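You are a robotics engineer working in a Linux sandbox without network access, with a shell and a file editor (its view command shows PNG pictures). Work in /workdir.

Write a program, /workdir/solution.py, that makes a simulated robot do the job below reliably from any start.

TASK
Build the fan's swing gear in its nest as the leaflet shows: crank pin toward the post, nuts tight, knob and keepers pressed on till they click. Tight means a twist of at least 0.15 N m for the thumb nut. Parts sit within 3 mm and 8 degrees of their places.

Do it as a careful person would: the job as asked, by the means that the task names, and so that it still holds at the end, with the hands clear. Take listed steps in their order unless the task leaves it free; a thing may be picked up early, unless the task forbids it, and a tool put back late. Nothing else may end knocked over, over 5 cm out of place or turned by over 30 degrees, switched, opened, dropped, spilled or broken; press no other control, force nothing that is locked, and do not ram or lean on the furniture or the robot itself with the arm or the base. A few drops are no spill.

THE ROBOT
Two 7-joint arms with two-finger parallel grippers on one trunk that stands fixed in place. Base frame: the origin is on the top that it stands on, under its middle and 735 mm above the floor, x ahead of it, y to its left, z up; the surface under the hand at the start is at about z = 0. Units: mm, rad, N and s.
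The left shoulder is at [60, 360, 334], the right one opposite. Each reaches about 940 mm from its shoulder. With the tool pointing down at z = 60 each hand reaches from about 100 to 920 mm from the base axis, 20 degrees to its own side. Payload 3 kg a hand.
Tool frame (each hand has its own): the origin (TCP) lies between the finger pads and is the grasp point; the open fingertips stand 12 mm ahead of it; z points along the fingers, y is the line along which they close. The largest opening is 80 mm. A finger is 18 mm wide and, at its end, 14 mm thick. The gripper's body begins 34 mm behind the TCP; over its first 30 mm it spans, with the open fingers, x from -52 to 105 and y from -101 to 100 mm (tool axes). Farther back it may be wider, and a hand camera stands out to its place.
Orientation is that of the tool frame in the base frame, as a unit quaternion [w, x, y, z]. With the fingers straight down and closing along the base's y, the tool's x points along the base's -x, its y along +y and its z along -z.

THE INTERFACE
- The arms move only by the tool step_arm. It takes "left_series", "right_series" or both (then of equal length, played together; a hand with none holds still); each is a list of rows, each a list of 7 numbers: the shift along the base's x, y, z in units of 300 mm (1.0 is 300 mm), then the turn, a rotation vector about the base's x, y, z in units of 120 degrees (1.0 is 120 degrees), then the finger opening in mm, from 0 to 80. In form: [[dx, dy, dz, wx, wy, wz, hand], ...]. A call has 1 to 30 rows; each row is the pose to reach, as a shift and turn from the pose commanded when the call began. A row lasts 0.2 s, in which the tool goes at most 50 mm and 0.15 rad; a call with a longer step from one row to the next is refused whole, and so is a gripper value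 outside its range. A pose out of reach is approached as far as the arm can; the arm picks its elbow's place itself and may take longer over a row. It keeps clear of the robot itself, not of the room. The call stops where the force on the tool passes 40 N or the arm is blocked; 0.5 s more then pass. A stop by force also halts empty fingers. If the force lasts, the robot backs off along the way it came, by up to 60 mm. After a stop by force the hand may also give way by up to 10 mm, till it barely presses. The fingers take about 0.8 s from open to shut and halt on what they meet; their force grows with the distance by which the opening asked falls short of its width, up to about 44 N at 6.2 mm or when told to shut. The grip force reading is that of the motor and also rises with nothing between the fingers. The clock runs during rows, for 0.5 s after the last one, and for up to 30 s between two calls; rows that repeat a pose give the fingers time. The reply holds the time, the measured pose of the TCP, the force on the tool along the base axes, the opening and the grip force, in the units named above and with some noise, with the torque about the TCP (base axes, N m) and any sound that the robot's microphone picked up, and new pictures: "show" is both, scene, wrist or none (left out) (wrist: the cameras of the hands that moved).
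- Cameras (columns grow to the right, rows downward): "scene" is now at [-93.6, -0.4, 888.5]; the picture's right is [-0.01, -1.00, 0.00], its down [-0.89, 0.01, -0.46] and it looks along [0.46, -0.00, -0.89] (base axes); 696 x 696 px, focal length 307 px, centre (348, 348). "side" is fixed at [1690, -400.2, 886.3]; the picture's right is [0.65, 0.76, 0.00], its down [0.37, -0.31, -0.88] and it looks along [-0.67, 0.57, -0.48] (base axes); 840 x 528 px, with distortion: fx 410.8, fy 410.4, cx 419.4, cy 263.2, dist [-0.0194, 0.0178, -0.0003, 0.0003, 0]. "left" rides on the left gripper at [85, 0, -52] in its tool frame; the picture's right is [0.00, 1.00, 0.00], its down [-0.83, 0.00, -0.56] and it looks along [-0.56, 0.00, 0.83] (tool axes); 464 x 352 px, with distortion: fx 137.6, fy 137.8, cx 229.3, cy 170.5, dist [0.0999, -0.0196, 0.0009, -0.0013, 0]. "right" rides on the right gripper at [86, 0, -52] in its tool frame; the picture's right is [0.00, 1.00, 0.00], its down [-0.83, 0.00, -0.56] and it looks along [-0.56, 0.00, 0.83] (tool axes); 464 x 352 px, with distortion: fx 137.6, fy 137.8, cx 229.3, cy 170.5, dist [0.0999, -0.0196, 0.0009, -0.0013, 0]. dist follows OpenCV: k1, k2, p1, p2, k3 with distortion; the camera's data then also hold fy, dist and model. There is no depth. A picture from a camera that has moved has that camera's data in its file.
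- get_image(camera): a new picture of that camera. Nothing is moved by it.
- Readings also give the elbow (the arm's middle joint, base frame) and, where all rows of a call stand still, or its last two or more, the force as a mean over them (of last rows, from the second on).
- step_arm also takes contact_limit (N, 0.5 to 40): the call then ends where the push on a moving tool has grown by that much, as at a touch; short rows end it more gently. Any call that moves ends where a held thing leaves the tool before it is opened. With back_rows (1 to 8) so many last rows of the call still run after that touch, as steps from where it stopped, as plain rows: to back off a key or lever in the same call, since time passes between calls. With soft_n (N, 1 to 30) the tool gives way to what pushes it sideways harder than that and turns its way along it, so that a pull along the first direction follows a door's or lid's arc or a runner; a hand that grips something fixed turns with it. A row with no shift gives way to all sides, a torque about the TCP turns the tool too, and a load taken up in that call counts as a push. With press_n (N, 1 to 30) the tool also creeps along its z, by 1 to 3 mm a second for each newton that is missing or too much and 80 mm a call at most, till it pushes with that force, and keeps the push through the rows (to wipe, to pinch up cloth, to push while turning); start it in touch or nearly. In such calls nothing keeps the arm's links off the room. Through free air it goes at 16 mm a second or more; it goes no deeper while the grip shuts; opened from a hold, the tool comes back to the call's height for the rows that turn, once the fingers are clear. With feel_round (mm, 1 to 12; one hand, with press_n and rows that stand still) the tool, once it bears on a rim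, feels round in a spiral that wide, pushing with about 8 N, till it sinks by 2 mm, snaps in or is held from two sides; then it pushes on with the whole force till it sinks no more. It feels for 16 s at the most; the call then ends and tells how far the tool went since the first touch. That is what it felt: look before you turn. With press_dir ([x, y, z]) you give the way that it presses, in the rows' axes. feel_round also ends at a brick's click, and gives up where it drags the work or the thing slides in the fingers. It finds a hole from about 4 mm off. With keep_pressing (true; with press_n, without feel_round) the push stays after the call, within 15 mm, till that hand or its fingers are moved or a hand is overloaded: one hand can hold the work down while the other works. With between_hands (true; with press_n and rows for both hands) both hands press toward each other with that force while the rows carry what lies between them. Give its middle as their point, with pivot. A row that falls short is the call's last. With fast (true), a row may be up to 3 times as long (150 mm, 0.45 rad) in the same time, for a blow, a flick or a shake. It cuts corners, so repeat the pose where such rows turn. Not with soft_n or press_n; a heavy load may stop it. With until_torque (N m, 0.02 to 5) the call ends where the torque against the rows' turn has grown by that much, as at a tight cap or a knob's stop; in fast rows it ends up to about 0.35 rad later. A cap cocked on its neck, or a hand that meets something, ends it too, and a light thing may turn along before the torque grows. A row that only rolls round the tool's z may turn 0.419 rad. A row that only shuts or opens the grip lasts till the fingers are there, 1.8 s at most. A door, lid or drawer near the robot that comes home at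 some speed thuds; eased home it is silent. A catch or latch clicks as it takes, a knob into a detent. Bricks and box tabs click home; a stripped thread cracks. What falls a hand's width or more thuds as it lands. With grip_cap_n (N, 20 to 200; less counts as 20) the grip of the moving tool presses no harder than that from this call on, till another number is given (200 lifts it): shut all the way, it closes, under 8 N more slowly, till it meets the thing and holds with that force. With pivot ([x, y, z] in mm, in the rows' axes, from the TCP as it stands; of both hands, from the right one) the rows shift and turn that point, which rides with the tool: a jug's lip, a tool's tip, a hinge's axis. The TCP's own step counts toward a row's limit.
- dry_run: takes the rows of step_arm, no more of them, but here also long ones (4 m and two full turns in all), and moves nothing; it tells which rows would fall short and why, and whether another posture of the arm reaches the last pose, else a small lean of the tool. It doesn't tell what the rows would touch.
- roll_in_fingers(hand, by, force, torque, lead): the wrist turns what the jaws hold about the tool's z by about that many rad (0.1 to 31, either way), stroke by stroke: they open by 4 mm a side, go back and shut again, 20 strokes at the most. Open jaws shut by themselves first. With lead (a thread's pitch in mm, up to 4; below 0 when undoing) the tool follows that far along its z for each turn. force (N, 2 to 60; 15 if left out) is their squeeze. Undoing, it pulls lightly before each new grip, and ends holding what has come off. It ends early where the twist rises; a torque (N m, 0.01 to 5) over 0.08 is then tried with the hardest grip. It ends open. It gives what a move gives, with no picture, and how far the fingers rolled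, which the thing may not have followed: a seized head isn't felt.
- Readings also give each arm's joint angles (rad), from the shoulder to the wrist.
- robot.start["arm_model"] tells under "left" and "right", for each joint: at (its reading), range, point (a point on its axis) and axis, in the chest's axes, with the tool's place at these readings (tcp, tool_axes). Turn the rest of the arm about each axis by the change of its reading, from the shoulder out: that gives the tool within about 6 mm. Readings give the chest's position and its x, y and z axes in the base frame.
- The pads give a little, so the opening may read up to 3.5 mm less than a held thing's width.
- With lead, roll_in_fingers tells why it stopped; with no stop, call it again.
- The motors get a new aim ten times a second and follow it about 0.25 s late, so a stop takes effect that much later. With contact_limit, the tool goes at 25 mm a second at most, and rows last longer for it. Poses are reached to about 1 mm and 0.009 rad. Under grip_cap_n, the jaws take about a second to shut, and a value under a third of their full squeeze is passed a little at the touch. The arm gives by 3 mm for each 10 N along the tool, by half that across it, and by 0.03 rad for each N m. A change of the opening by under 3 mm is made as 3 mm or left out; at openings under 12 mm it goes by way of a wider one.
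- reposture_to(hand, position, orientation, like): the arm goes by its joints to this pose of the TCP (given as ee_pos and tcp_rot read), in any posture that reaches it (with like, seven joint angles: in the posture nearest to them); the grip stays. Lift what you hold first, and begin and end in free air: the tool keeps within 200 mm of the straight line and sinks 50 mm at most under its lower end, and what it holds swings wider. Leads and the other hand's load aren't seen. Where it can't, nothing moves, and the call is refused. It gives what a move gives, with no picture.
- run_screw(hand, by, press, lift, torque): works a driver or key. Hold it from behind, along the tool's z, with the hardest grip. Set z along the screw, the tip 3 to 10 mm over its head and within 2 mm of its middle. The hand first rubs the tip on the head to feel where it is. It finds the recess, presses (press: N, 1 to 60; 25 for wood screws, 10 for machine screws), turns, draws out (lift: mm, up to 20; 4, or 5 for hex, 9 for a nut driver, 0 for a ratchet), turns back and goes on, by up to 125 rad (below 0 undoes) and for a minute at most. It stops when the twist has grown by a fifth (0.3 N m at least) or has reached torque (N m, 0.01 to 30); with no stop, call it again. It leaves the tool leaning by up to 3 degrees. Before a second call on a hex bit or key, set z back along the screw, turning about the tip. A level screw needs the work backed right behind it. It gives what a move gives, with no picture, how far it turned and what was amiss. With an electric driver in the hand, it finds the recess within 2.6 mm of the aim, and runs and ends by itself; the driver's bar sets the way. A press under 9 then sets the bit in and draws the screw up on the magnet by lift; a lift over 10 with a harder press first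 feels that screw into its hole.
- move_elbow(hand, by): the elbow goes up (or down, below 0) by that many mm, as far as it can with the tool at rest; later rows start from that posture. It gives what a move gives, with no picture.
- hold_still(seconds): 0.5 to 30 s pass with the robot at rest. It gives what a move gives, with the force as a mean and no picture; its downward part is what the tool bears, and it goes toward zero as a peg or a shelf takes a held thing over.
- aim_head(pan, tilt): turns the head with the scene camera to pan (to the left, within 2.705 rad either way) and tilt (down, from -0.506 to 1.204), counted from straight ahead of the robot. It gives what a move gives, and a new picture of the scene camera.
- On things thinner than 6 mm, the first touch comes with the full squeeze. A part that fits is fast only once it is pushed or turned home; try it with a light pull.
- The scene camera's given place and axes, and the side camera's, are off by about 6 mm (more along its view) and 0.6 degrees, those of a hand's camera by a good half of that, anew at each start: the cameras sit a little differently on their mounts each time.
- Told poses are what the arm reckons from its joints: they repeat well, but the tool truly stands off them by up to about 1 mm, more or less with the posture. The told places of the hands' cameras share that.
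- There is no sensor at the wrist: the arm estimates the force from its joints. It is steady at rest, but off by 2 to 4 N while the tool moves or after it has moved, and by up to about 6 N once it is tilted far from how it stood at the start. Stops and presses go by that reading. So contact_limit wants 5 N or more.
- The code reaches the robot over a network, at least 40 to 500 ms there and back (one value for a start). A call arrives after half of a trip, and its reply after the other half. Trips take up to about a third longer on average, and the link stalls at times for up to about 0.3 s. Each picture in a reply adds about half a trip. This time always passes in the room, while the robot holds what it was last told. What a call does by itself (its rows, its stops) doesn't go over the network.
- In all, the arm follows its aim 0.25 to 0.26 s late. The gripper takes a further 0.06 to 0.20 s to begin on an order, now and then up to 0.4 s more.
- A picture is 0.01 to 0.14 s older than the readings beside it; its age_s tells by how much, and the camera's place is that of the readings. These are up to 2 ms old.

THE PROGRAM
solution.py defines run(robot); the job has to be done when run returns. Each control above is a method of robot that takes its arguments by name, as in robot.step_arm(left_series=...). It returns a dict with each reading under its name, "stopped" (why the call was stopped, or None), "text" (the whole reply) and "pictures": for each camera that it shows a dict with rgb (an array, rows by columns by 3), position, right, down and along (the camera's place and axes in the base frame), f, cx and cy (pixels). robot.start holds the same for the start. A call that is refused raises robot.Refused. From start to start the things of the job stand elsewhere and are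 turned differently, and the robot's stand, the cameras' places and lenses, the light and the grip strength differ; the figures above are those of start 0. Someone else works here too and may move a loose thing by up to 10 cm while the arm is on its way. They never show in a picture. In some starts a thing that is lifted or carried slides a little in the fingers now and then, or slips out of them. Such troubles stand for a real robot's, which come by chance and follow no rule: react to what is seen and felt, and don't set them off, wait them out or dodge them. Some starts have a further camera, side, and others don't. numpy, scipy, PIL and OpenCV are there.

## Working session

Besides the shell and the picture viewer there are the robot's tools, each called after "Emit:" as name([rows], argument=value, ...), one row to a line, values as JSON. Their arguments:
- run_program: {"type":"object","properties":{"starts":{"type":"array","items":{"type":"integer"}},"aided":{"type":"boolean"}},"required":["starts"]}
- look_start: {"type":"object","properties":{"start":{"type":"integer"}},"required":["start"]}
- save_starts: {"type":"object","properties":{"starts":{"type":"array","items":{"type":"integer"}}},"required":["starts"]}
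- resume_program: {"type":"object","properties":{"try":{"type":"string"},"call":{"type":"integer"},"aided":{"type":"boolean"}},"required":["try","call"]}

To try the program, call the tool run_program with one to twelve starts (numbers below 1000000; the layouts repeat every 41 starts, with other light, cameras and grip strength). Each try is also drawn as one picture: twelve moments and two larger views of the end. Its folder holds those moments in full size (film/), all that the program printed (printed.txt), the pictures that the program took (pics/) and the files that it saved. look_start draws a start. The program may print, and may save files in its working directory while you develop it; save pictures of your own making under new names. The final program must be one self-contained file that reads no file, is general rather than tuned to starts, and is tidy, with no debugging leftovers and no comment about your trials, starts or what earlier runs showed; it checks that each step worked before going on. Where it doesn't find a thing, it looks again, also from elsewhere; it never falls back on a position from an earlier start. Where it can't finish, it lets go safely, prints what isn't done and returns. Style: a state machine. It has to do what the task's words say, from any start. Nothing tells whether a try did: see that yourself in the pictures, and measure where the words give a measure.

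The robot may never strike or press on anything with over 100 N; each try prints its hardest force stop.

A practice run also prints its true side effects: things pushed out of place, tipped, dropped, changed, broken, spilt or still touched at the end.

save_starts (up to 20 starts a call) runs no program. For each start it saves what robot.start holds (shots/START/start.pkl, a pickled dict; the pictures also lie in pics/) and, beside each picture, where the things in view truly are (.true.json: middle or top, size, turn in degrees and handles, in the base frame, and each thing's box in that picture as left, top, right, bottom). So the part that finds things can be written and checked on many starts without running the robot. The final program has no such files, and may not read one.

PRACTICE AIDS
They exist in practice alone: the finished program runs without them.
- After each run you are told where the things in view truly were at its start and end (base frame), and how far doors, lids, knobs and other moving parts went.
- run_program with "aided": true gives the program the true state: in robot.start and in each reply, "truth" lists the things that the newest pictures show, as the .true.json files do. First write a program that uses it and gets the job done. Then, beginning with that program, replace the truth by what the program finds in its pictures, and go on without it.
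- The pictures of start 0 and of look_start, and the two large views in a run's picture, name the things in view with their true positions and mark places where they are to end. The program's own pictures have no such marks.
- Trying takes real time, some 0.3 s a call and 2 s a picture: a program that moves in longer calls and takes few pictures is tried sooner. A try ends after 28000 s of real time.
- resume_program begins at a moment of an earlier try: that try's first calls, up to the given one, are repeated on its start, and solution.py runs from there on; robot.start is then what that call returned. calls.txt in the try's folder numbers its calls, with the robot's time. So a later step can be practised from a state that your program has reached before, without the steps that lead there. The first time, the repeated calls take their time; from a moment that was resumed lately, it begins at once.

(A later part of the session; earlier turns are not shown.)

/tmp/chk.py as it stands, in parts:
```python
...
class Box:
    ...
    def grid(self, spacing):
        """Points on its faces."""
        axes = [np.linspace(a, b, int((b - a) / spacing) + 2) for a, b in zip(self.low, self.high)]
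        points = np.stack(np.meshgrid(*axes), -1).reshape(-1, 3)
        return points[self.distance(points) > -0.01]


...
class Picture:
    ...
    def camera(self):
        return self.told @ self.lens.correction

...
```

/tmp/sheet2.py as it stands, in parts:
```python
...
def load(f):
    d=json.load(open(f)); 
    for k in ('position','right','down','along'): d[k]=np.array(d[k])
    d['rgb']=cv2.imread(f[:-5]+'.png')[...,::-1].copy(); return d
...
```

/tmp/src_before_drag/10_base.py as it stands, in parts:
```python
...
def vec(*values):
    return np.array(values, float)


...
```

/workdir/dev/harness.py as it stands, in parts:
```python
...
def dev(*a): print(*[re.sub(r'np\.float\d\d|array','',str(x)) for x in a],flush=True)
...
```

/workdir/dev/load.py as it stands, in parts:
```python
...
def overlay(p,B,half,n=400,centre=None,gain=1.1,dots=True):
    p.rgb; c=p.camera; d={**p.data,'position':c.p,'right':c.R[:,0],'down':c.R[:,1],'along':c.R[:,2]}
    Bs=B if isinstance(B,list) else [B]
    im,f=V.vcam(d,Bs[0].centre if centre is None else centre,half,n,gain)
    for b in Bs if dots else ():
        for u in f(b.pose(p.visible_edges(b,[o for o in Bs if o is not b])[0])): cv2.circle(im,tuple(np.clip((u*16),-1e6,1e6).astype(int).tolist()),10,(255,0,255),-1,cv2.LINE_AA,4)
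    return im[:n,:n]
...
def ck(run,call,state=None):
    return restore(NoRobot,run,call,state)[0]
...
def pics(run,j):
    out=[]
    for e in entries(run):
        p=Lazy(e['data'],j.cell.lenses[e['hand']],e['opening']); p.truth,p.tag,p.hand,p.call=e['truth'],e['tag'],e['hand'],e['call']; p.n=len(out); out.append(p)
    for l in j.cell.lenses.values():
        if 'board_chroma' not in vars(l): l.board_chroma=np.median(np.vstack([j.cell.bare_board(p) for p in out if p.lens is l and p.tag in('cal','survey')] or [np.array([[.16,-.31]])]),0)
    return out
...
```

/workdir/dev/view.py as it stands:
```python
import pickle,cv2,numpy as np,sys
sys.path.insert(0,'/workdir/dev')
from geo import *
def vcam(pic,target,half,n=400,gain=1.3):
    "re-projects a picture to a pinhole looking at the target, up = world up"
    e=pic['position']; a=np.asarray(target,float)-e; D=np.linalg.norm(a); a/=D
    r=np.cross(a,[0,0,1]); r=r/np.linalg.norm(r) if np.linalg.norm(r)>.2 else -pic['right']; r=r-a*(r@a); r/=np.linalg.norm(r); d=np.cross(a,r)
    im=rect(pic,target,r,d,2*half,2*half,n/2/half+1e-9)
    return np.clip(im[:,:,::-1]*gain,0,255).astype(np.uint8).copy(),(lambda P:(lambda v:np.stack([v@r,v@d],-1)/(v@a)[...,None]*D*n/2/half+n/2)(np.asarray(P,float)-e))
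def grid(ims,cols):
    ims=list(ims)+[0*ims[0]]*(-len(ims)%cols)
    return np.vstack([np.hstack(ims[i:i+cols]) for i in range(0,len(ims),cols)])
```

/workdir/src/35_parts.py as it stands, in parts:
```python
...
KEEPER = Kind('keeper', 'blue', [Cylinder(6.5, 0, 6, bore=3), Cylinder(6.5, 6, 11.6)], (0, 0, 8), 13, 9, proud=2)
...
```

Emit:
run_program(starts=[410,411,412,413,414,415,416,417,418,448], aided=false)

```text
start 410: the program ran to its end; ended at 1403 s after 626 calls; force stops 0; side effects: none; picture: runs/040_start410/film.png
truly, at the start (base frame, mm): worm shaft middle [294.0, 220.0, 26.0], turned -90.0 degrees; clutch spindle middle [270.0, 300.0, 44.0], turned -90.0 degrees; idler gear middle [428.0, 297.0, 23.0], turned 142.0 degrees; crank gear middle [338.0, 314.0, 44.0], turned -12.0 degrees; worm gear middle [417.0, 244.0, 20.0], turned 165.0 degrees; gear case lid middle [430.0, -175.0, 23.0], turned -90.0 degrees; swing link middle [335.0, -150.0, 23.0], turned -90.0 degrees; thumb nut middle [259.0, -103.0, 19.0], turned -156.0 degrees; thumb nut middle [140.0, -249.0, 7.0], turned 85.0 degrees; pull knob middle [204.0, -385.0, 9.0], turned 158.0 degrees; link keeper middle [477.0, -273.0, 18.0], turned -108.0 degrees; swing gear leaflet middle [632.0, 50.0, 133.0], turned -90.0 degrees; gear case middle [360.0, 32.0, 45.0], turned -90.0 degrees; swing gear board middle [360.0, 50.0, 14.0], turned -90.0 degrees
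truly, at the end (base frame, mm): worm shaft middle [355.0, 101.0, 33.0], turned -90.0 degrees; idler gear middle [361.0, 56.0, 35.0], turned 111.0 degrees; crank gear middle [360.0, 26.0, 47.0], turned -91.0 degrees; worm gear middle [361.0, 82.0, 38.0], turned -157.0 degrees; gear case lid middle [361.0, 55.0, 49.0], turned -91.0 degrees; swing link middle [359.0, -10.0, 67.0], turned -91.0 degrees; thumb nut middle [401.0, 50.0, 66.0], turned 117.0 degrees; thumb nut middle [319.0, 50.0, 66.0], turned 165.0 degrees; pull knob middle [360.0, 82.0, 79.0], turned -131.0 degrees; link keeper middle [360.0, 19.0, 75.0], turned -129.0 degrees; link keeper middle [359.0, -38.0, 75.0], turned 140.0 degrees
step 14 t 1403 cpu 134 MB 426 ['1 the right arm was stopped: stopped (right hand):', '8 the thumb nut is not where it was']

start 411: the program ran to its end; ended at 1469 s after 582 calls; force stops 0; side effects: none; picture: runs/040_start411/film.png
truly, at the start (base frame, mm): worm shaft middle [294.0, 120.0, 26.0], turned -90.0 degrees; clutch spindle middle [270.0, 200.0, 44.0], turned -90.0 degrees; idler gear middle [405.0, 319.0, 23.0], turned 19.0 degrees; crank gear middle [361.0, 212.0, 44.0], turned -36.0 degrees; worm gear middle [499.0, 28.0, 20.0], turned -34.0 degrees; gear case lid middle [430.0, -275.0, 23.0], turned -90.0 degrees; swing link middle [335.0, -250.0, 23.0], turned -90.0 degrees; thumb nut middle [238.0, -245.0, 19.0], turned -55.0 degrees; thumb nut middle [201.0, -479.0, 9.0], turned -6.0 degrees; pull knob middle [189.0, -345.0, 9.0], turned 80.0 degrees; link keeper middle [363.0, -436.0, 18.0], turned 50.0 degrees; link keeper middle [416.0, -363.0, 18.0], turned 66.0 degrees; swing gear leaflet middle [632.0,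 -50.0, 133.0], turned -90.0 degrees; gear case middle [360.0, -68.0, 45.0], turned -90.0 degrees; swing gear board middle [360.0, -50.0, 14.0], turned -90.0 degrees
truly, at the end (base frame, mm): worm shaft middle [355.0, 1.0, 33.0], turned -90.0 degrees; clutch spindle middle [360.0, -19.0, 47.0], turned -61.0 degrees; idler gear middle [360.0, -44.0, 35.0], turned 0.0 degrees; crank gear middle [360.0, -75.0, 47.0], turned -89.0 degrees; gear case lid middle [361.0, -45.0, 49.0], turned -90.0 degrees; swing link middle [360.0, -110.0, 67.0], turned -91.0 degrees; thumb nut middle [401.0, -51.0, 66.0], turned 3.0 degrees; thumb nut middle [319.0, -50.0, 66.0], turned -86.0 degrees; pull knob middle [360.0, -19.0, 79.0], turned 110.0 degrees; link keeper middle [360.0, -138.0, 75.0], turned 100.0 degrees; link keeper middle [360.0, -82.0, 75.0], turned 107.0 degrees
step 14 t 1469 cpu 115 MB 410 []

start 412: the program ran to its end; ended at 1454 s after 652 calls; force stops 0; side effects: none; picture: runs/040_start412/film.png
truly, at the start (base frame, mm): worm shaft middle [294.0, 220.0, 26.0], turned -90.0 degrees; clutch spindle middle [270.0, 300.0, 44.0], turned -90.0 degrees; idler gear middle [312.0, 381.0, 23.0], turned 56.0 degrees; crank gear middle [374.0, 417.0, 44.0], turned 178.0 degrees; worm gear middle [460.0, 112.0, 20.0], turned -115.0 degrees; gear case lid middle [437.0, -215.0, 23.0], turned -100.0 degrees; swing link middle [335.0, -150.0, 23.0], turned -90.0 degrees; thumb nut middle [299.0, -178.0, 19.0], turned -117.0 degrees; thumb nut middle [134.0, -216.0, 7.0], turned -6.0 degrees; pull knob middle [249.0, -337.0, 21.0], turned 39.0 degrees; link keeper middle [413.0, -361.0, 18.0], turned -166.0 degrees; link keeper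 middle [440.0, -315.0, 18.0], turned 27.0 degrees; swing gear leaflet middle [632.0, 50.0, 133.0], turned -90.0 degrees; gear case middle [360.0, 32.0, 45.0], turned -90.0 degrees; swing gear board middle [360.0, 50.0, 14.0], turned -90.0 degrees
truly, at the end (base frame, mm): worm shaft middle [355.0, 101.0, 33.0], turned -90.0 degrees; idler gear middle [361.0, 56.0, 35.0], turned 56.0 degrees; crank gear middle [360.0, 27.0, 47.0], turned -89.0 degrees; worm gear middle [360.0, 83.0, 38.0], turned 167.0 degrees; gear case lid middle [361.0, 56.0, 49.0], turned -90.0 degrees; swing link middle [360.0, -9.0, 67.0], turned -91.0 degrees; thumb nut middle [401.0, 50.0, 66.0], turned -145.0 degrees; thumb nut middle [319.0, 51.0, 66.0], turned 89.0 degrees; pull knob middle [361.0, 83.0, 79.0], turned 139.0 degrees; link keeper middle [360.0, -37.0, 75.0], turned -121.0 degrees; link keeper middle [361.0, 20.0, 75.0], turned -22.0 degrees
step 14 t 1454 cpu 121 MB 406 ['4 the left arm did not get through: stopped in row']

start 413: the program ran to its end; ended at 1453 s after 637 calls; force stops 0; side effects: none; picture: runs/040_start413/film.png
truly, at the start (base frame, mm): worm shaft middle [294.0, 220.0, 26.0], turned -90.0 degrees; clutch spindle middle [270.0, 300.0, 44.0], turned -90.0 degrees; idler gear middle [318.0, 417.0, 23.0], turned -174.0 degrees; crank gear middle [463.0, 345.0, 44.0], turned -14.0 degrees; worm gear middle [414.0, -83.0, 20.0], turned -154.0 degrees; gear case lid middle [435.0, -239.0, 23.0], turned 78.0 degrees; swing link middle [335.0, -150.0, 23.0], turned -90.0 degrees; thumb nut middle [212.0, -133.0, 19.0], turned 38.0 degrees; thumb nut middle [192.0, -261.0, 11.0], turned 148.0 degrees; pull knob middle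 [241.0, -353.0, 21.0], turned 69.0 degrees; swing gear leaflet middle [632.0, 50.0, 133.0], turned -90.0 degrees; gear case middle [360.0, 32.0, 45.0], turned -90.0 degrees; swing gear board middle [360.0, 50.0, 14.0], turned -90.0 degrees
truly, at the end (base frame, mm): worm shaft middle [355.0, 101.0, 33.0], turned -90.0 degrees; idler gear middle [361.0, 55.0, 35.0], turned -85.0 degrees; crank gear middle [360.0, 26.0, 47.0], turned -88.0 degrees; gear case lid middle [360.0, 55.0, 49.0], turned -90.0 degrees; swing link middle [360.0, -10.0, 67.0], turned -91.0 degrees; thumb nut middle [401.0, 50.0, 66.0], turned 32.0 degrees; thumb nut middle [319.0, 50.0, 66.0], turned -133.0 degrees; pull knob middle [360.0, 82.0, 79.0], turned 179.0 degrees; link keeper middle [361.0, 19.0, 75.0], turned -136.0 degrees; link keeper middle [360.0, -38.0, 75.0], turned 146.0 degrees
step 14 t 1453 cpu 121 MB 409 []

start 414: the program ran to its end; ended at 1930 s after 756 calls; force stops 0; side effects: none; picture: runs/040_start414/film.png
truly, at the start (base frame, mm): worm shaft middle [244.0, 270.0, 26.0], turned -90.0 degrees; clutch spindle middle [220.0, 350.0, 44.0], turned -90.0 degrees; idler gear middle [389.0, 441.0, 23.0], turned -169.0 degrees; crank gear middle [269.0, 400.0, 44.0], turned 152.0 degrees; worm gear middle [424.0, 153.0, 20.0], turned -6.0 degrees; gear case lid middle [359.0, -300.0, 23.0], turned 93.0 degrees; swing link middle [285.0, -100.0, 23.0], turned -90.0 degrees; thumb nut middle [234.0, -49.0, 19.0], turned 103.0 degrees; thumb nut middle [59.0, -223.0, 7.0], turned -36.0 degrees; pull knob middle [206.0, -209.0, 21.0], turned -132.0 degrees; link keeper middle [409.0, -189.0, 18.0], turned 47.0 degrees; link keeper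 middle [363.0, -122.0, 18.0], turned 103.0 degrees; swing gear leaflet middle [582.0, 100.0, 133.0], turned -90.0 degrees; gear case middle [310.0, 82.0, 45.0], turned -90.0 degrees; swing gear board middle [310.0, 100.0, 14.0], turned -90.0 degrees
truly, at the end (base frame, mm): worm shaft middle [305.0, 151.0, 33.0], turned -91.0 degrees; clutch spindle middle [310.0, 132.0, 47.0], turned 14.0 degrees; idler gear middle [310.0, 106.0, 35.0], turned -170.0 degrees; crank gear middle [310.0, 76.0, 47.0], turned -88.0 degrees; gear case lid middle [311.0, 106.0, 49.0], turned -91.0 degrees; swing link middle [310.0, 41.0, 67.0], turned -91.0 degrees; thumb nut middle [351.0, 100.0, 66.0], turned 60.0 degrees; thumb nut middle [269.0, 101.0, 66.0], turned -98.0 degrees; pull knob middle [310.0, 132.0, 79.0], turned -72.0 degrees; link keeper middle [309.0, 12.0, 75.0], turned 90.0 degrees; link keeper middle [310.0, 69.0, 75.0], turned 53.0 degrees
step 14 t 1930 cpu 318 MB 602 ['e worm gear is not in its seat', '13 the left arm did not get through: stopped in ro']

start 415: the program ran to its end; ended at 1306 s after 560 calls; force stops 0; side effects: none; picture: runs/040_start415/film.png
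truly, at the start (base frame, mm): worm shaft middle [295.0, 220.0, 26.0], turned -90.0 degrees; clutch spindle middle [270.0, 300.0, 44.0], turned -90.0 degrees; idler gear middle [495.0, 351.0, 23.0], turned -116.0 degrees; crank gear middle [323.0, 329.0, 44.0], turned -113.0 degrees; worm gear middle [482.0, 144.0, 20.0], turned 64.0 degrees; gear case lid middle [455.0, -177.0, 23.0], turned 74.0 degrees; swing link middle [335.0, -150.0, 23.0], turned -90.0 degrees; thumb nut middle [153.0, -77.0, 7.0], turned -1.0 degrees; thumb nut middle [279.0, -277.0, 19.0], turned -15.0 degrees; pull knob middle [164.0, -237.0, 9.0], turned -10.0 degrees; link keeper middle [404.0, -368.0, 18.0], turned -141.0 degrees; link keeper middle [376.0, -291.0, 18.0], turned 149.0 degrees; swing gear leaflet middle [634.0, 38.0, 133.0], turned -90.0 degrees; gear case middle [360.0, 32.0, 45.0], turned -90.0 degrees; swing gear board middle [360.0, 50.0, 14.0], turned -90.0 degrees
truly, at the end (base frame, mm): worm shaft middle [355.0, 101.0, 33.0], turned -90.0 degrees; clutch spindle middle [360.0, 82.0, 47.0], turned -71.0 degrees; idler gear middle [361.0, 57.0, 35.0], turned -117.0 degrees; crank gear middle [360.0, 26.0, 47.0], turned -90.0 degrees; gear case lid middle [361.0, 56.0, 49.0], turned -90.0 degrees; swing link middle [360.0, -10.0, 67.0], turned -91.0 degrees; thumb nut middle [319.0, 51.0, 66.0], turned 49.0 degrees; thumb nut middle [401.0, 50.0, 66.0], turned -19.0 degrees; pull knob middle [360.0, 82.0, 79.0], turned 50.0 degrees; link keeper middle [359.0, -38.0, 75.0], turned -140.0 degrees; link keeper middle [360.0, 19.0, 75.0], turned 99.0 degrees
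step 14 t 1306 cpu 112 MB 410 []

start 416: the program ran to its end; ended at 1432 s after 660 calls; force stops 0; side effects: none; picture: runs/040_start416/film.png
truly, at the start (base frame, mm): worm shaft middle [245.0, 270.0, 26.0], turned -90.0 degrees; idler gear middle [277.0, 364.0, 23.0], turned 25.0 degrees; crank gear middle [419.0, 322.0, 44.0], turned 134.0 degrees; worm gear middle [412.0, 129.0, 20.0], turned 179.0 degrees; gear case lid middle [320.0, -340.0, 19.0], turned -5.0 degrees; swing link middle [285.0, -100.0, 23.0], turned -90.0 degrees; thumb nut middle [155.0, -148.0, 19.0], turned 107.0 degrees; thumb nut middle [-3.0, -190.0, 7.0], turned -35.0 degrees; pull knob middle [180.0, -247.0, 21.0], turned 59.0 degrees; swing gear leaflet middle [590.0, 111.0, 133.0], turned -90.0 degrees
truly, at the end (base frame, mm): worm shaft middle [305.0, 151.0, 33.0], turned -90.0 degrees; idler gear middle [310.0, 106.0, 35.0], turned 19.0 degrees; crank gear middle [310.0, 75.0, 47.0], turned -91.0 degrees; gear case lid middle [311.0, 105.0, 49.0], turned -90.0 degrees; swing link middle [311.0, 40.0, 67.0], turned -90.0 degrees; thumb nut middle [351.0, 100.0, 66.0], turned 106.0 degrees; thumb nut middle [269.0, 99.0, 66.0], turned 14.0 degrees; pull knob middle [310.0, 132.0, 79.0], turned 120.0 degrees; link keeper middle [311.0, 12.0, 75.0], turned 70.0 degrees; link keeper middle [310.0, 68.0, 75.0], turned -164.0 degrees
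step 14 t 1432 cpu 154 MB 427 ['9 the right arm was stopped: stopped (right hand):', '9 the right arm was stopped: stopped (right hand):']

start 417: the program ran to its end; ended at 1555 s after 650 calls; force stops 0; side effects: none; picture: runs/040_start417/film.png
truly, at the start (base frame, mm): worm shaft middle [294.0, 220.0, 26.0], turned -90.0 degrees; clutch spindle middle [270.0, 300.0, 44.0], turned -90.0 degrees; idler gear middle [360.0, 358.0, 23.0], turned 158.0 degrees; crank gear middle [447.0, 409.0, 44.0], turned -88.0 degrees; worm gear middle [444.0, -75.0, 20.0], turned -130.0 degrees; gear case lid middle [442.0, -210.0, 23.0], turned 12.0 degrees; swing link middle [335.0, -150.0, 23.0], turned -90.0 degrees; thumb nut middle [214.0, -189.0, 19.0], turned -153.0 degrees; thumb nut middle [276.0, -361.0, 19.0], turned -111.0 degrees; pull knob middle [176.0, -283.0, 9.0], turned -154.0 degrees; swing gear leaflet middle [632.0, 50.0, 133.0], turned -90.0 degrees; gear case middle [360.0, 32.0, 45.0], turned -90.0 degrees; swing gear board middle [360.0, 50.0, 14.0], turned -90.0 degrees
truly, at the end (base frame, mm): worm shaft middle [355.0, 101.0, 33.0], turned -90.0 degrees; idler gear middle [360.0, 56.0, 35.0], turned 146.0 degrees; crank gear middle [360.0, 26.0, 47.0], turned -91.0 degrees; gear case lid middle [360.0, 55.0, 49.0], turned -90.0 degrees; swing link middle [360.0, -10.0, 67.0], turned -90.0 degrees; thumb nut middle [401.0, 50.0, 66.0], turned -127.0 degrees; thumb nut middle [319.0, 50.0, 66.0], turned -98.0 degrees; pull knob middle [360.0, 82.0, 79.0], turned -94.0 degrees; link keeper middle [360.0, -38.0, 75.0], turned 54.0 degrees; link keeper middle [360.0, 19.0, 75.0], turned -163.0 degrees
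step 14 t 1554 cpu 161 MB 398 []

start 418: the program ran to its end; ended at 1421 s after 587 calls; force stops 0; side effects: none; picture: runs/040_start418/film.png
truly, at the start (base frame, mm): worm shaft middle [294.0, 220.0, 26.0], turned -90.0 degrees; clutch spindle middle [270.0, 300.0, 44.0], turned -90.0 degrees; idler gear middle [467.0, 354.0, 23.0], turned 21.0 degrees; crank gear middle [370.0, 380.0, 44.0], turned 9.0 degrees; worm gear middle [505.0, 76.0, 20.0], turned -163.0 degrees; gear case lid middle [430.0, -175.0, 23.0], turned -90.0 degrees; swing link middle [335.0, -150.0, 23.0], turned -90.0 degrees; thumb nut middle [221.0, -176.0, 19.0], turned -11.0 degrees; link keeper middle [422.0, -338.0, 18.0], turned -67.0 degrees; link keeper middle [416.0, -303.0, 18.0], turned -122.0 degrees; swing gear leaflet middle [638.0, 41.0, 133.0], turned -90.0 degrees; gear case middle [360.0, 32.0, 45.0], turned -90.0 degrees; swing gear board middle [360.0, 50.0, 14.0], turned -90.0 degrees
truly, at the end (base frame, mm): worm shaft middle [355.0, 101.0, 33.0], turned -91.0 degrees; clutch spindle middle [360.0, 82.0, 47.0], turned -70.0 degrees; idler gear middle [360.0, 57.0, 35.0], turned 21.0 degrees; crank gear middle [360.0, 26.0, 47.0], turned -91.0 degrees; gear case lid middle [361.0, 55.0, 49.0], turned -90.0 degrees; swing link middle [360.0, -10.0, 67.0], turned -91.0 degrees; thumb nut middle [401.0, 50.0, 66.0], turned -20.0 degrees; thumb nut middle [319.0, 51.0, 66.0], turned 85.0 degrees; pull knob middle [360.0, 82.0, 79.0], turned -125.0 degrees; link keeper middle [359.0, -38.0, 75.0], turned -17.0 degrees; link keeper middle [360.0, 19.0, 75.0], turned -172.0 degrees
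step 14 t 1421 cpu 215 MB 436 []

start 448: the program ran to its end; ended at 1637 s after 627 calls; force stops 0; side effects: none; picture: runs/040_start448/film.png
truly, at the start (base frame, mm): worm shaft middle [295.0, 220.0, 26.0], turned -90.0 degrees; clutch spindle middle [270.0, 300.0, 44.0], turned -90.0 degrees; idler gear middle [441.0, 344.0, 23.0], turned 51.0 degrees; crank gear middle [324.0, 324.0, 44.0], turned -172.0 degrees; worm gear middle [494.0, 247.0, 20.0], turned -52.0 degrees; gear case lid middle [448.0, -260.0, 23.0], turned -38.0 degrees; swing link middle [335.0, -150.0, 23.0], turned -90.0 degrees; thumb nut middle [300.0, -284.0, 19.0], turned 97.0 degrees; thumb nut middle [278.0, -392.0, 7.0], turned -87.0 degrees; pull knob middle [235.0, -336.0, 21.0], turned 83.0 degrees; swing gear leaflet middle [632.0, 50.0, 133.0], turned -90.0 degrees; gear case middle [360.0, 32.0, 45.0], turned -90.0 degrees; swing gear board middle [360.0, 50.0, 14.0], turned -90.0 degrees
truly, at the end (base frame, mm): worm shaft middle [354.0, 101.0, 33.0], turned -90.0 degrees; idler gear middle [360.0, 56.0, 35.0], turned 52.0 degrees; crank gear middle [361.0, 26.0, 47.0], turned -90.0 degrees; gear case lid middle [361.0, 56.0, 49.0], turned -90.0 degrees; swing link middle [361.0, -9.0, 67.0], turned -91.0 degrees; thumb nut middle [401.0, 50.0, 66.0], turned 85.0 degrees; thumb nut middle [319.0, 50.0, 66.0], turned 164.0 degrees; pull knob middle [360.0, 82.0, 79.0], turned -167.0 degrees; link keeper middle [361.0, 19.0, 75.0], turned -116.0 degrees; link keeper middle [361.0, -38.0, 75.0], turned 159.0 degrees
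step 14 t 1637 cpu 127 MB 409 []
```

```bash
cd /workdir; cat > dev/audit.py <<'E'
import sys,glob,re
for f in sorted(glob.glob(f'/workdir/runs/{sys.argv[1]}_*/dev.txt')):
    L=open(f).read().split('\n'); drops=[]; last=None; st=[]
    for l in L:
        if l.startswith('    drop'): last=float(l.split()[1])
        elif l.startswith('[') and last is not None: drops.append(last); last=None
        m=re.match(r'\[(\d+)\].*step (\d+) .*: (rake|set_down|recover|press_on_top)$',l)
        if m: st.append(f'{m[3]}{m[2]}@{m[1]}')
    snd=[re.sub(r".*heard: ",'',l).strip("']") for l in L if 'SOUND' in l and 'heard' in l]
    print(f.split('/')[-2],'twist',drops,'heard',snd,' '.join(st))
E
python3 dev/audit.py 040
```

```text
040_start410 twist [0.23, 0.27] heard ["thud', 'stopped (right hand): the held thing left the tool; the commanded pose is now the measured one", 'snap', 'snap', 'snap'] recover1@185 recover8@386 set_down9@453
040_start411 twist [0.21, 0.4] heard ['snap', 'snap', 'snap'] set_down11@468
040_start412 twist [0.18, 0.18] heard ['snap', 'snap', 'snap'] recover4@263 set_down9@450 press_on_top13@628
040_start413 twist [0.24, 0.25] heard ['snap', 'snap', 'pop', 'snap', 'snap', 'pop', 'snap'] set_down9@420 press_on_top12@566 press_on_top13@612
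040_start414 twist [0.21, 0.18] heard ['snap', 'snap', 'snap'] set_down1@186 set_down1@215 set_down9@540 recover13@696
040_start415 twist [0.19, 0.2] heard ['snap', 'snap', 'snap'] 
040_start416 twist [0.23, 0.25] heard ['snap', 'snap', 'snap'] recover9@412 recover9@437
040_start417 twist [0.23, 0.2] heard ['snap', 'snap', 'snap'] 
040_start418 twist [0.25, 0.24] heard ['snap', 'snap', 'snap'] set_down5@281 set_down9@412
040_start448 twist [0.29, 0.18] heard ['snap', 'snap', 'snap'] rake13@529 set_down13@557
```

```bash
cd /workdir; sed -n '/^\[5[45][0-9]\].*step 12 keeper: choose/,$p' runs/040_start413/dev.txt | cut -c1-200 | head -90; grep -n 'step 12 keeper: choose' runs/040_start413/dev.txt
```

```text
344:[538] t=1276 cpu=108 pic=112 step 12 keeper: choose
```

```bash
cd /workdir; sed -n '/step 13 keeper: choose/,$p' runs/040_start448/dev.txt | cut -c1-200 | head -70; echo ------; sed -n '/step 1 idler axle: choose/,/step 2 /p' runs/040_start414/dev.txt | cut -c1-200 | head -90;  sed -n '/step 5 worm gear: choose/,/step 6 /p' runs/040_start414/dev.txt | cut -c1-200 | head -60
```

```text
[523] t=1405 cpu=104 pic=115 step 13 keeper: choose
  plan 12.85 False risk 0.9 right [ 362.94 -387.32   24.11] yaw 76 lean -7 -> [ 396.94 -395.63   24.11] yaw 76 lean -7
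[523] t=1405 cpu=113 pic=115 step 13 keeper: approach
  near [-1.26  1.1   0.  ] [-0.   -0.    0.02] 0.67 [ 335.   -374.37    6.37] []
[529] t=1429 cpu=113 pic=116 step 13 keeper: rake
  behind [0.02 0.01 0.19] [-1.  -1.7  2.1]
  raked [ 38.64 -10.32   0.  ] [35.26 -9.42  0.  ] [-0.3  3.1  5.4]
[533] t=1439 cpu=113 pic=116 step 13 keeper: find_again
  inspect keeper [ 348.32 -376.04    4.88] 0.49
  inspect keeper [ 347.03 -377.33    4.88] 0.65
  fit keeper [ 347.68 -375.85    6.47] [-0.11 -0.99 -0.  ] -7 [1.76 0.74 0.56] []
  inspect keeper [ 347.03 -376.04    4.88] 0.65
    end 1 0.6 0.69
  fit keeper [ 347.74 -375.81    6.61] [0.11 0.99 0.  ] 82 [1.54 0.75 0.66] []
[545] t=1462 cpu=118 pic=119 step 13 keeper: survey
[545] t=1462 cpu=118 pic=119 step 13 keeper: choose
  plan 24.65 False risk 1.5 right [ 349.42 -382.1    20.16] yaw -97 lean 37 -> [ 368.24 -244.59   31.36] yaw 30 lean 52
[545] t=1462 cpu=119 pic=119 step 13 keeper: approach
  near [ 0.2  -0.35  0.  ] [-0.    0.   -0.11] 0.81 [ 347.95 -376.16    6.63] []
[551] t=1478 cpu=119 pic=120 step 13 keeper: grip
  touched [ 0.08 -0.15 -0.86] [-0.3 -1.4  1.1]
  width 11.6 [-0.2 -1.4 -0.1] [ 0.08 -0.15 -0.86]
  in hand TRUE []
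[554] t=1486 cpu=119 pic=121 step 13 keeper: carry
[557] t=1495 cpu=119 pic=121 step 13 keeper: set_down
[560] t=1501 cpu=119 pic=121 step 13 keeper: find_again
  inspect keeper [ 359.42 -246.95   16.88] 0.6
  inspect keeper [ 359.42 -246.95   16.88] 0.6
    end 1 0.48 1.0
  fit keeper [ 358.7  -247.89   18.27] [0.89 0.46 0.  ] 27 [1.74 0.82 0.66] []
  inspect keeper [ 358.13 -248.24   16.88] 0.61
    end 1 0.44 0.91
    end 1 0.56 0.88
  fit keeper [ 358.82 -247.82   18.43] [0.86 0.52 0.  ] 31 [1.76 0.84 0.69] []
[573] t=1523 cpu=123 pic=124 step 13 keeper: survey
[573] t=1523 cpu=123 pic=124 step 13 keeper: choose
  plan 6.43 True risk 0.4 right [ 364.33 -244.48   27.7 ] yaw 31 lean 45 -> [367.9  -41.95  81.43] yaw 150 lean -45
[573] t=1523 cpu=126 pic=124 step 13 keeper: approach
  near [0.57 0.32 0.  ] [-0.    0.    0.05] 0.81 [ 359.39 -247.49   18.37] []
[579] t=1542 cpu=126 pic=125 step 13 keeper: grip
  touched [-0.1   0.15 -0.8 ] [-1.3 -2.   5.2]
  width 11.7 [-1.3 -1.9  4.8] [-0.1   0.15 -0.8 ]
  in hand TRUE []
[582] t=1549 cpu=126 pic=126 step 13 keeper: carry
[586] t=1559 cpu=126 pic=126 step 13 keeper: align
  in hand TRUE []
  case [ 0.16 -0.51  0.22] 0.58 error [ -0.11  -0.7  -17.29] [ 0.32  0.04 -0.31]
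  in hand TRUE []
  case [ 0.23 -0.68  0.41] 0.53 error [ -0.18  -0.84 -12.77] [-0.04  0.05  0.22]
  in hand TRUE []
  case [ 0.03 -0.89  0.28] 0.56 error [ -0.11   0.11 -12.7 ] [-0.07  0.07  0.24]
[591] t=1563 cpu=126 pic=129 step 13 keeper: insert
  short by 7.93 [-0.32  0.04] [-1.6 -1.1  2.4]
  felt, short by 2.13 [0.78 0.94] [-1.2 -3.7  3.3] ["right joints allow a turn about the tool's z of: [4.887, -1.047]", 'the right tool went since the first touch: [1.1, 1.0, 0.1]', 'stopped in row 3 
[594] t=1573 cpu=126 pic=129 step 13 keeper: press
  pressed 15 [ 8.45 -3.47 14.17] [-3.9 -5.3 14.6] []
  pressed 22 [ 8.55 -3.47 14.07] [-3.8 -5.9 20.9] []
   SOUND 597 ['heard: snap']
  pressed 30 [ 8.55 -3.67 12.57] [-5.9 -9.2 30.2] ['heard: snap']
  eased [ 8.45 -3.87 12.67] [ 0.5 -5.7  7.6]
[599] t=1584 cpu=126 pic=129 step 13 keeper: release
[600] t=1586 cpu=126 pic=129 step 13 keeper: verify
  near seat [ 0.72  1.19 -0.55] [-0.2  -0.29 -0.  ] 0.84 TRUE []
[609] t=1607 cpu=127 pic=131 step 13 keeper: next_step
[609] t=1607 cpu=127 pic=131 step 14 : true_crank
  crank 3.0000000000000004 3.5 [-0.07  0.4  -0.03] 0.77 1.0 0.53 []
  crank 0.0 -0.0 [ 0.53  0.78 -0.06] 0.72 0.97 0.53 []
[624] t=1631 cpu=127 pic=133 step 14 : choose
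[624] t=1631 cpu=127 pic=133 step 14 : finish
The swing gear is built.
------
[173] t=377 cpu=51 pic=44 step 1 idler axle: choose
  plan 8.67 False risk 0.3 right [271.56 398.07  60.79] yaw -40 lean 30 -> [373.48 266.29  54.17] yaw 30 lean -7
[173] t=377 cpu=147 pic=44 step 1 idler axle: approach
  near [ 0.27 -0.05 -0.16] [0.   0.   0.83] 0.59 [269.54 399.96  43.58] []
[179] t=424 cpu=147 pic=45 step 1 idler axle: grip
  width 20.7 [ 0.   0.1 -0.2] [-0.35 -0.25 -0.23]
  in hand TRUE []
[182] t=428 cpu=147 pic=46 step 1 idler axle: carry
[186] t=437 cpu=147 pic=46 step 1 idler axle: set_down
[189] t=444 cpu=147 pic=46 step 1 idler axle: find_again
  inspect crank gear [384.11 274.86  17.09] 0.55
  inspect crank gear [371.49 279.06  17.09] 0.36
  fit crank gear [383.15 272.37  36.  ] [0.15 0.59 0.79] 34 [-0.21  0.24  0.19] []
  inspect crank gear [375.7  279.06  24.09] 0.36
  fit crank gear [379.06 269.9   38.08] [-0.56 -0.32  0.76] -137 [1.04 0.72 0.6 ] []
[202] t=469 cpu=153 pic=49 step 1 idler axle: survey
[202] t=469 cpu=153 pic=49 step 1 idler axle: choose
  plan 11.38 False risk 0.6 right [225.6  349.53  57.09] yaw -10 lean 60 -> [317.66 230.33  29.58] yaw 0 lean -22
[202] t=469 cpu=215 pic=49 step 1 idler axle: approach
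  near [-0.56  1.03 -0.03] [0. 0. 0.] 0.5 [219.93 351.47  43.56] []
[208] t=509 cpu=215 pic=50 step 1 idler axle: grip
  width 7.0 [-0.8 -0.2  1.4] [-0.34 -0.57 -0.36]
  in hand TRUE []
[211] t=514 cpu=215 pic=51 step 1 idler axle: carry
[215] t=524 cpu=215 pic=51 step 1 idler axle: set_down
[218] t=531 cpu=215 pic=51 step 1 idler axle: find_again
  inspect clutch spindle [348.96 232.43  17.09] 0.47
  inspect clutch spindle [344.85 230.38  24.09] 0.43
  fit clutch spindle [328.25 230.46  18.41] [-1.    0.02 -0.1 ] 35 [1.27 0.64 0.57] []
[225] t=543 cpu=217 pic=53 step 1 idler axle: survey
[225] t=543 cpu=217 pic=53 step 1 idler axle: choose
  plan 5.48 True risk 2.8 right [222.54 419.29  47.64] yaw 150 lean -22 -> [310.25 108.65  50.64] yaw -90 lean -22
[225] t=543 cpu=226 pic=53 step 1 idler axle: approach
  near [ 0.18 -0.41 -0.12] [0. 0. 0.] 0.88 [220.73 420.03  31.28] []
[230] t=564 cpu=226 pic=54 step 1 idler axle: grip
  width 5.1 [ 0.  -0.1 -1. ] [0.18 0.02 0.38]
  in hand TRUE []
[233] t=567 cpu=226 pic=55 step 1 idler axle: carry
[237] t=579 cpu=226 pic=55 step 1 idler axle: align
  in hand TRUE []
  case [0.55 0.27 0.4 ] 0.71 error [  0.61  -0.79 -16.65] [ 0.07  0.07 -0.27]
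  in hand TRUE []
  case [0.54 0.   0.39] 0.72 error [ -0.4    0.01 -13.2 ] [ 0.01 -0.    0.26]
[240] t=581 cpu=227 pic=57 step 1 idler axle: insert
  short by 7.59 [-0.31 -0.21] [-1.2 -0.2  0. ]
  felt, short by -0.81 [0.09 0.09] [-1.2 -0.5  0.6] ["right joints allow a turn about the tool's z of: [5.934, -0.698]", 'the right tool went since the first touch: [0.2, 0.2, -7.8]', 'stopped in row 
[243] t=587 cpu=227 pic=57 step 1 idler axle: release
[244] t=589 cpu=227 pic=57 step 1 idler axle: verify
  near seat [ 0.03 -0.25 -0.43] [-0.2  0.3 -0. ] 0.9 TRUE []
[252] t=607 cpu=228 pic=59 step 1 idler axle: next_step
[252] t=607 cpu=228 pic=59 step 2 clutch spindle: choose
[340] t=794 cpu=239 pic=81 step 5 worm gear: choose
  plan 2.35 True risk 0.5 right [424.27 153.33  34.59] yaw 20 lean 0 -> [310.27 132.35  52.59] yaw 90 lean 0
[340] t=794 cpu=242 pic=81 step 5 worm gear: approach
  near [0.59 0.39 0.01] [0. 0. 0.] 0.82 [424.87 153.72  19.9 ] []
[345] t=810 cpu=242 pic=82 step 5 worm gear: grip
  width 13.7 [-0.1 -1.   0. ] [-0.37 -0.22  0.3 ]
  in hand TRUE []
[348] t=813 cpu=242 pic=83 step 5 worm gear: carry
[351] t=819 cpu=242 pic=83 step 5 worm gear: align
  in hand TRUE []
  case [-0.04 -0.37  0.07] 0.74 error [ -0.11  -0.38 -56.25] [-0.33  0.04  0.28]
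[352] t=819 cpu=242 pic=84 step 5 worm gear: insert
  short by 0.46 [0.08 0.4 ] [0.1 0.4 1.3]
[353] t=827 cpu=242 pic=84 step 5 worm gear: release
[354] t=828 cpu=242 pic=84 step 5 worm gear: verify
  near seat [ 0.57 -0.3   0.66] [0.42 0.55 0.  ] 0.26 TRUE []
  near seat [ 0.55 -0.27  0.69] [ 0.56  0.36 -0.  ] 0.27 TRUE []
Step 6: the worm gear is not in its seat
[368] t=850 cpu=243 pic=87 step 5 worm gear: survey
  sighting worm gear [318.27 135.6   17.09] 0.66
  inspect worm gear [313.66 134.06  17.09] 0.52
  inspect worm gear [313.66 132.53  31.09] 0.46
  fit worm gear [310.72 131.9   38.64] [0. 0. 1.] 0 [0.63 0.64 0.3 ] []
  inspect worm gear [310.58 135.6   31.09] 0.48
  fit worm gear [310.48 131.97  38.31] [ 0. -0.  1.] 0 [0.69 0.6  0.39] []
[431] t=984 cpu=263 pic=109 step 5 worm gear: verify
  near seat [ 0.09 -0.59  1.34] [-0.41  0.36  0.  ] 0.56 TRUE []
[439] t=998 cpu=263 pic=111 step 5 worm gear: next_step
[439] t=998 cpu=263 pic=111 step 6 clutch spring: choose
```

```bash
cd /workdir; cat > /tmp/k6.py <<'E'
exec(open('/workdir/dev/load.py').read())
ims=[]
j=ck('040_start448',545,'choose'); P=pics('040_start448',j); part=[p for p in j.cell.loose if p.kind is KEEPER][0]
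ns=[p.n for p in P if 'survey' in p.tag and np.linalg.norm(p.camera.p[:2]-(335,-375))<110 and p.camera.p[2]<120]
for n in ns[-3:]+[116,117,118]: ims.append(overlay(P[n],part,16,250,centre=vec(335,-375,6) if n<115 else None,dots=False,gain=1.4))
for n in (121,122,123): ims.append(overlay(P[n],part,16,250,centre=vec(359,-248,18),dots=False,gain=1.4))
j=ck('040_start414',354,'verify'); P=pics('040_start414',j)
for n in (84,85,86): ims.append(overlay(P[n],j.part,24,250))
cv2.imwrite('/tmp/o.png',V.grid(ims,6)); print(ns)
E
python3 /tmp/k6.py; sed -n 344,420p runs/040_start413/dev.txt | cut -c1-180
```

```text
[23, 24, 26, 28, 29, 31, 32, 34]
[538] t=1276 cpu=108 pic=112 step 12 keeper: choose
  plan 1.43 True risk 0.3 right [ 415.89 -362.71   26.36] yaw 40 lean 0 -> [360.54  18.36  83.66] yaw 80 lean 0
[538] t=1276 cpu=114 pic=112 step 12 keeper: approach
  near [-0.01  0.64 -0.17] [0. 0. 0.] 0.81 [ 415.89 -362.07   17.98] []
[544] t=1295 cpu=114 pic=113 step 12 keeper: grip
  width 12.2 [1.4 0.8 0.9] [-0.28 -0.13  0.02]
  in hand TRUE []
[547] t=1298 cpu=114 pic=114 step 12 keeper: carry
[550] t=1304 cpu=114 pic=114 step 12 keeper: align
  in hand TRUE []
  case [-0.41  0.27 -0.72] 0.62 error [  0.17   0.22 -18.28] [-0.07 -0.21 -0.13]
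[551] t=1304 cpu=115 pic=115 step 12 keeper: insert
  short by 1.48 [1.22 0.35] [ 1.1 -0.9  0.3]
[552] t=1307 cpu=115 pic=115 step 12 keeper: press
  pressed 15 [ 1.98  1.44 13.6 ] [-0.8 -3.4 15.4] []
  pressed 22 [ 2.38  1.44 12.2 ] [-2.2 -4.3 22. ] []
   SOUND 555 ['heard: snap']
  pressed 30 [ 2.28  1.64 11.8 ] [-4.1 -5.2 31.1] ['heard: snap']
   SOUND 556 ['heard: pop']
  eased [ 0.98  0.34 12.4 ] [ 0.7 -1.3  5.1]
[557] t=1318 cpu=115 pic=115 step 12 keeper: release
[558] t=1319 cpu=115 pic=115 step 12 keeper: verify
  near seat [ 1.22 -1.58  0.91] [ 1.15 -0.17  0.  ] 0.84 TRUE []
[566] t=1331 cpu=115 pic=117 step 12 keeper: press_on_top
  touch [0.57 0.77 2.  ]
  pressed 15 [ 2.08  1.74 25.2 ] [ 1.1 -2.2 13.4] []
   SOUND 573 ['heard: snap']
  pressed 22 [ 1.98  2.34 24.  ] [-1.3 -4.  23.2] ['heard: snap']
  eased [ 0.88  1.64 24.2 ] [ 1.5 -0.8  7. ]
[574] t=1348 cpu=115 pic=117 step 12 keeper: verify
  near seat [ 0.41 -1.45 -0.21] [ 1.06 -0.1   0.  ] 0.88 TRUE []
[581] t=1358 cpu=116 pic=119 step 12 keeper: next_step
[581] t=1358 cpu=116 pic=119 step 13 keeper: choose
  plan 1.38 True risk 0.3 right [ 422.92 -331.42   26.36] yaw 40 lean 0 -> [360.49 -38.64  83.66] yaw 90 lean 0
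[581] t=1358 cpu=119 pic=119 step 13 keeper: approach
  near [ 0.74  0.26 -0.17] [0. 0. 0.] 0.84 [ 423.67 -331.16   17.99] []
[585] t=1369 cpu=119 pic=120 step 13 keeper: grip
  width 12.2 [ 2.2 -0.7  0.6] [-0.16  0.26 -0.09]
  in hand TRUE []
[588] t=1372 cpu=119 pic=121 step 13 keeper: carry
[591] t=1377 cpu=119 pic=121 step 13 keeper: align
  in hand TRUE []
  case [-0.81  0.6   0.07] 0.63 error [ -0.3    1.47 -17.4 ] [ 0.11  0.2  -0.02]
  in hand TRUE []
  case [-0.73  0.49 -0.24] 0.64 error [ -0.22  -0.45 -12.72] [ 0.14 -0.26 -0.01]
  in hand TRUE []
  case [-0.67  0.7  -0.1 ] 0.63 error [ -0.31  -0.42 -13.06] [-0.2   0.04 -0.04]
[597] t=1380 cpu=120 pic=124 step 13 keeper: insert
  short by 0.92 [-0.22 -0.51] [1.9 0.5 0.5]
[598] t=1383 cpu=120 pic=124 step 13 keeper: press
  pressed 15 [-0.02  0.34 13.94] [-1.9 -3.4 15.8] []
  pressed 22 [ 0.08  0.84 11.44] [-4.  -2.  21.1] []
   SOUND 601 ['heard: snap']
  pressed 30 [ 0.18  0.84 11.04] [-6.9 -5.  31.8] ['heard: snap']
   SOUND 602 ['heard: pop']
  eased [ 0.28  0.54 11.64] [-1.1  1.8  7.2]
[603] t=1393 cpu=120 pic=124 step 13 keeper: release
[604] t=1395 cpu=120 pic=124 step 13 keeper: verify
  near seat [ 0.19 -1.38  0.88] [-0.55  0.03  0.  ] 0.81 TRUE []
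[612] t=1409 cpu=120 pic=126 step 13 keeper: press_on_top
  touch [-0.11  0.34  1.54]
  pressed 15 [-0.02  0.84 24.74] [-1.8 -4.5 14.7] []
   SOUND 619 ['heard: snap']
  pressed 22 [-0.02  0.94 23.74] [-3.4 -5.7 22.2] ['heard: snap']
  eased [-0.02  0.84 23.94] [ 0.7 -1.4  6.1]
[620] t=1426 cpu=120 pic=126 step 13 keeper: verify
  near seat [ 0.37 -1.06 -0.41] [-0.6  -0.15 -0.  ] 0.8 TRUE []
[628] t=1438 cpu=121 pic=128 step 13 keeper: next_step
[628] t=1438 cpu=121 pic=128 step 14 : true_crank
  crank 3.0000000000000004 2.5 [ 0.41  0.3  -0.02] 0.76 0.97 0.54 []
[633] t=1448 cpu=121 pic=129 step 14 : choose
[633] t=1448 cpu=121 pic=129 step 14 : finish
The swing gear is built.
```

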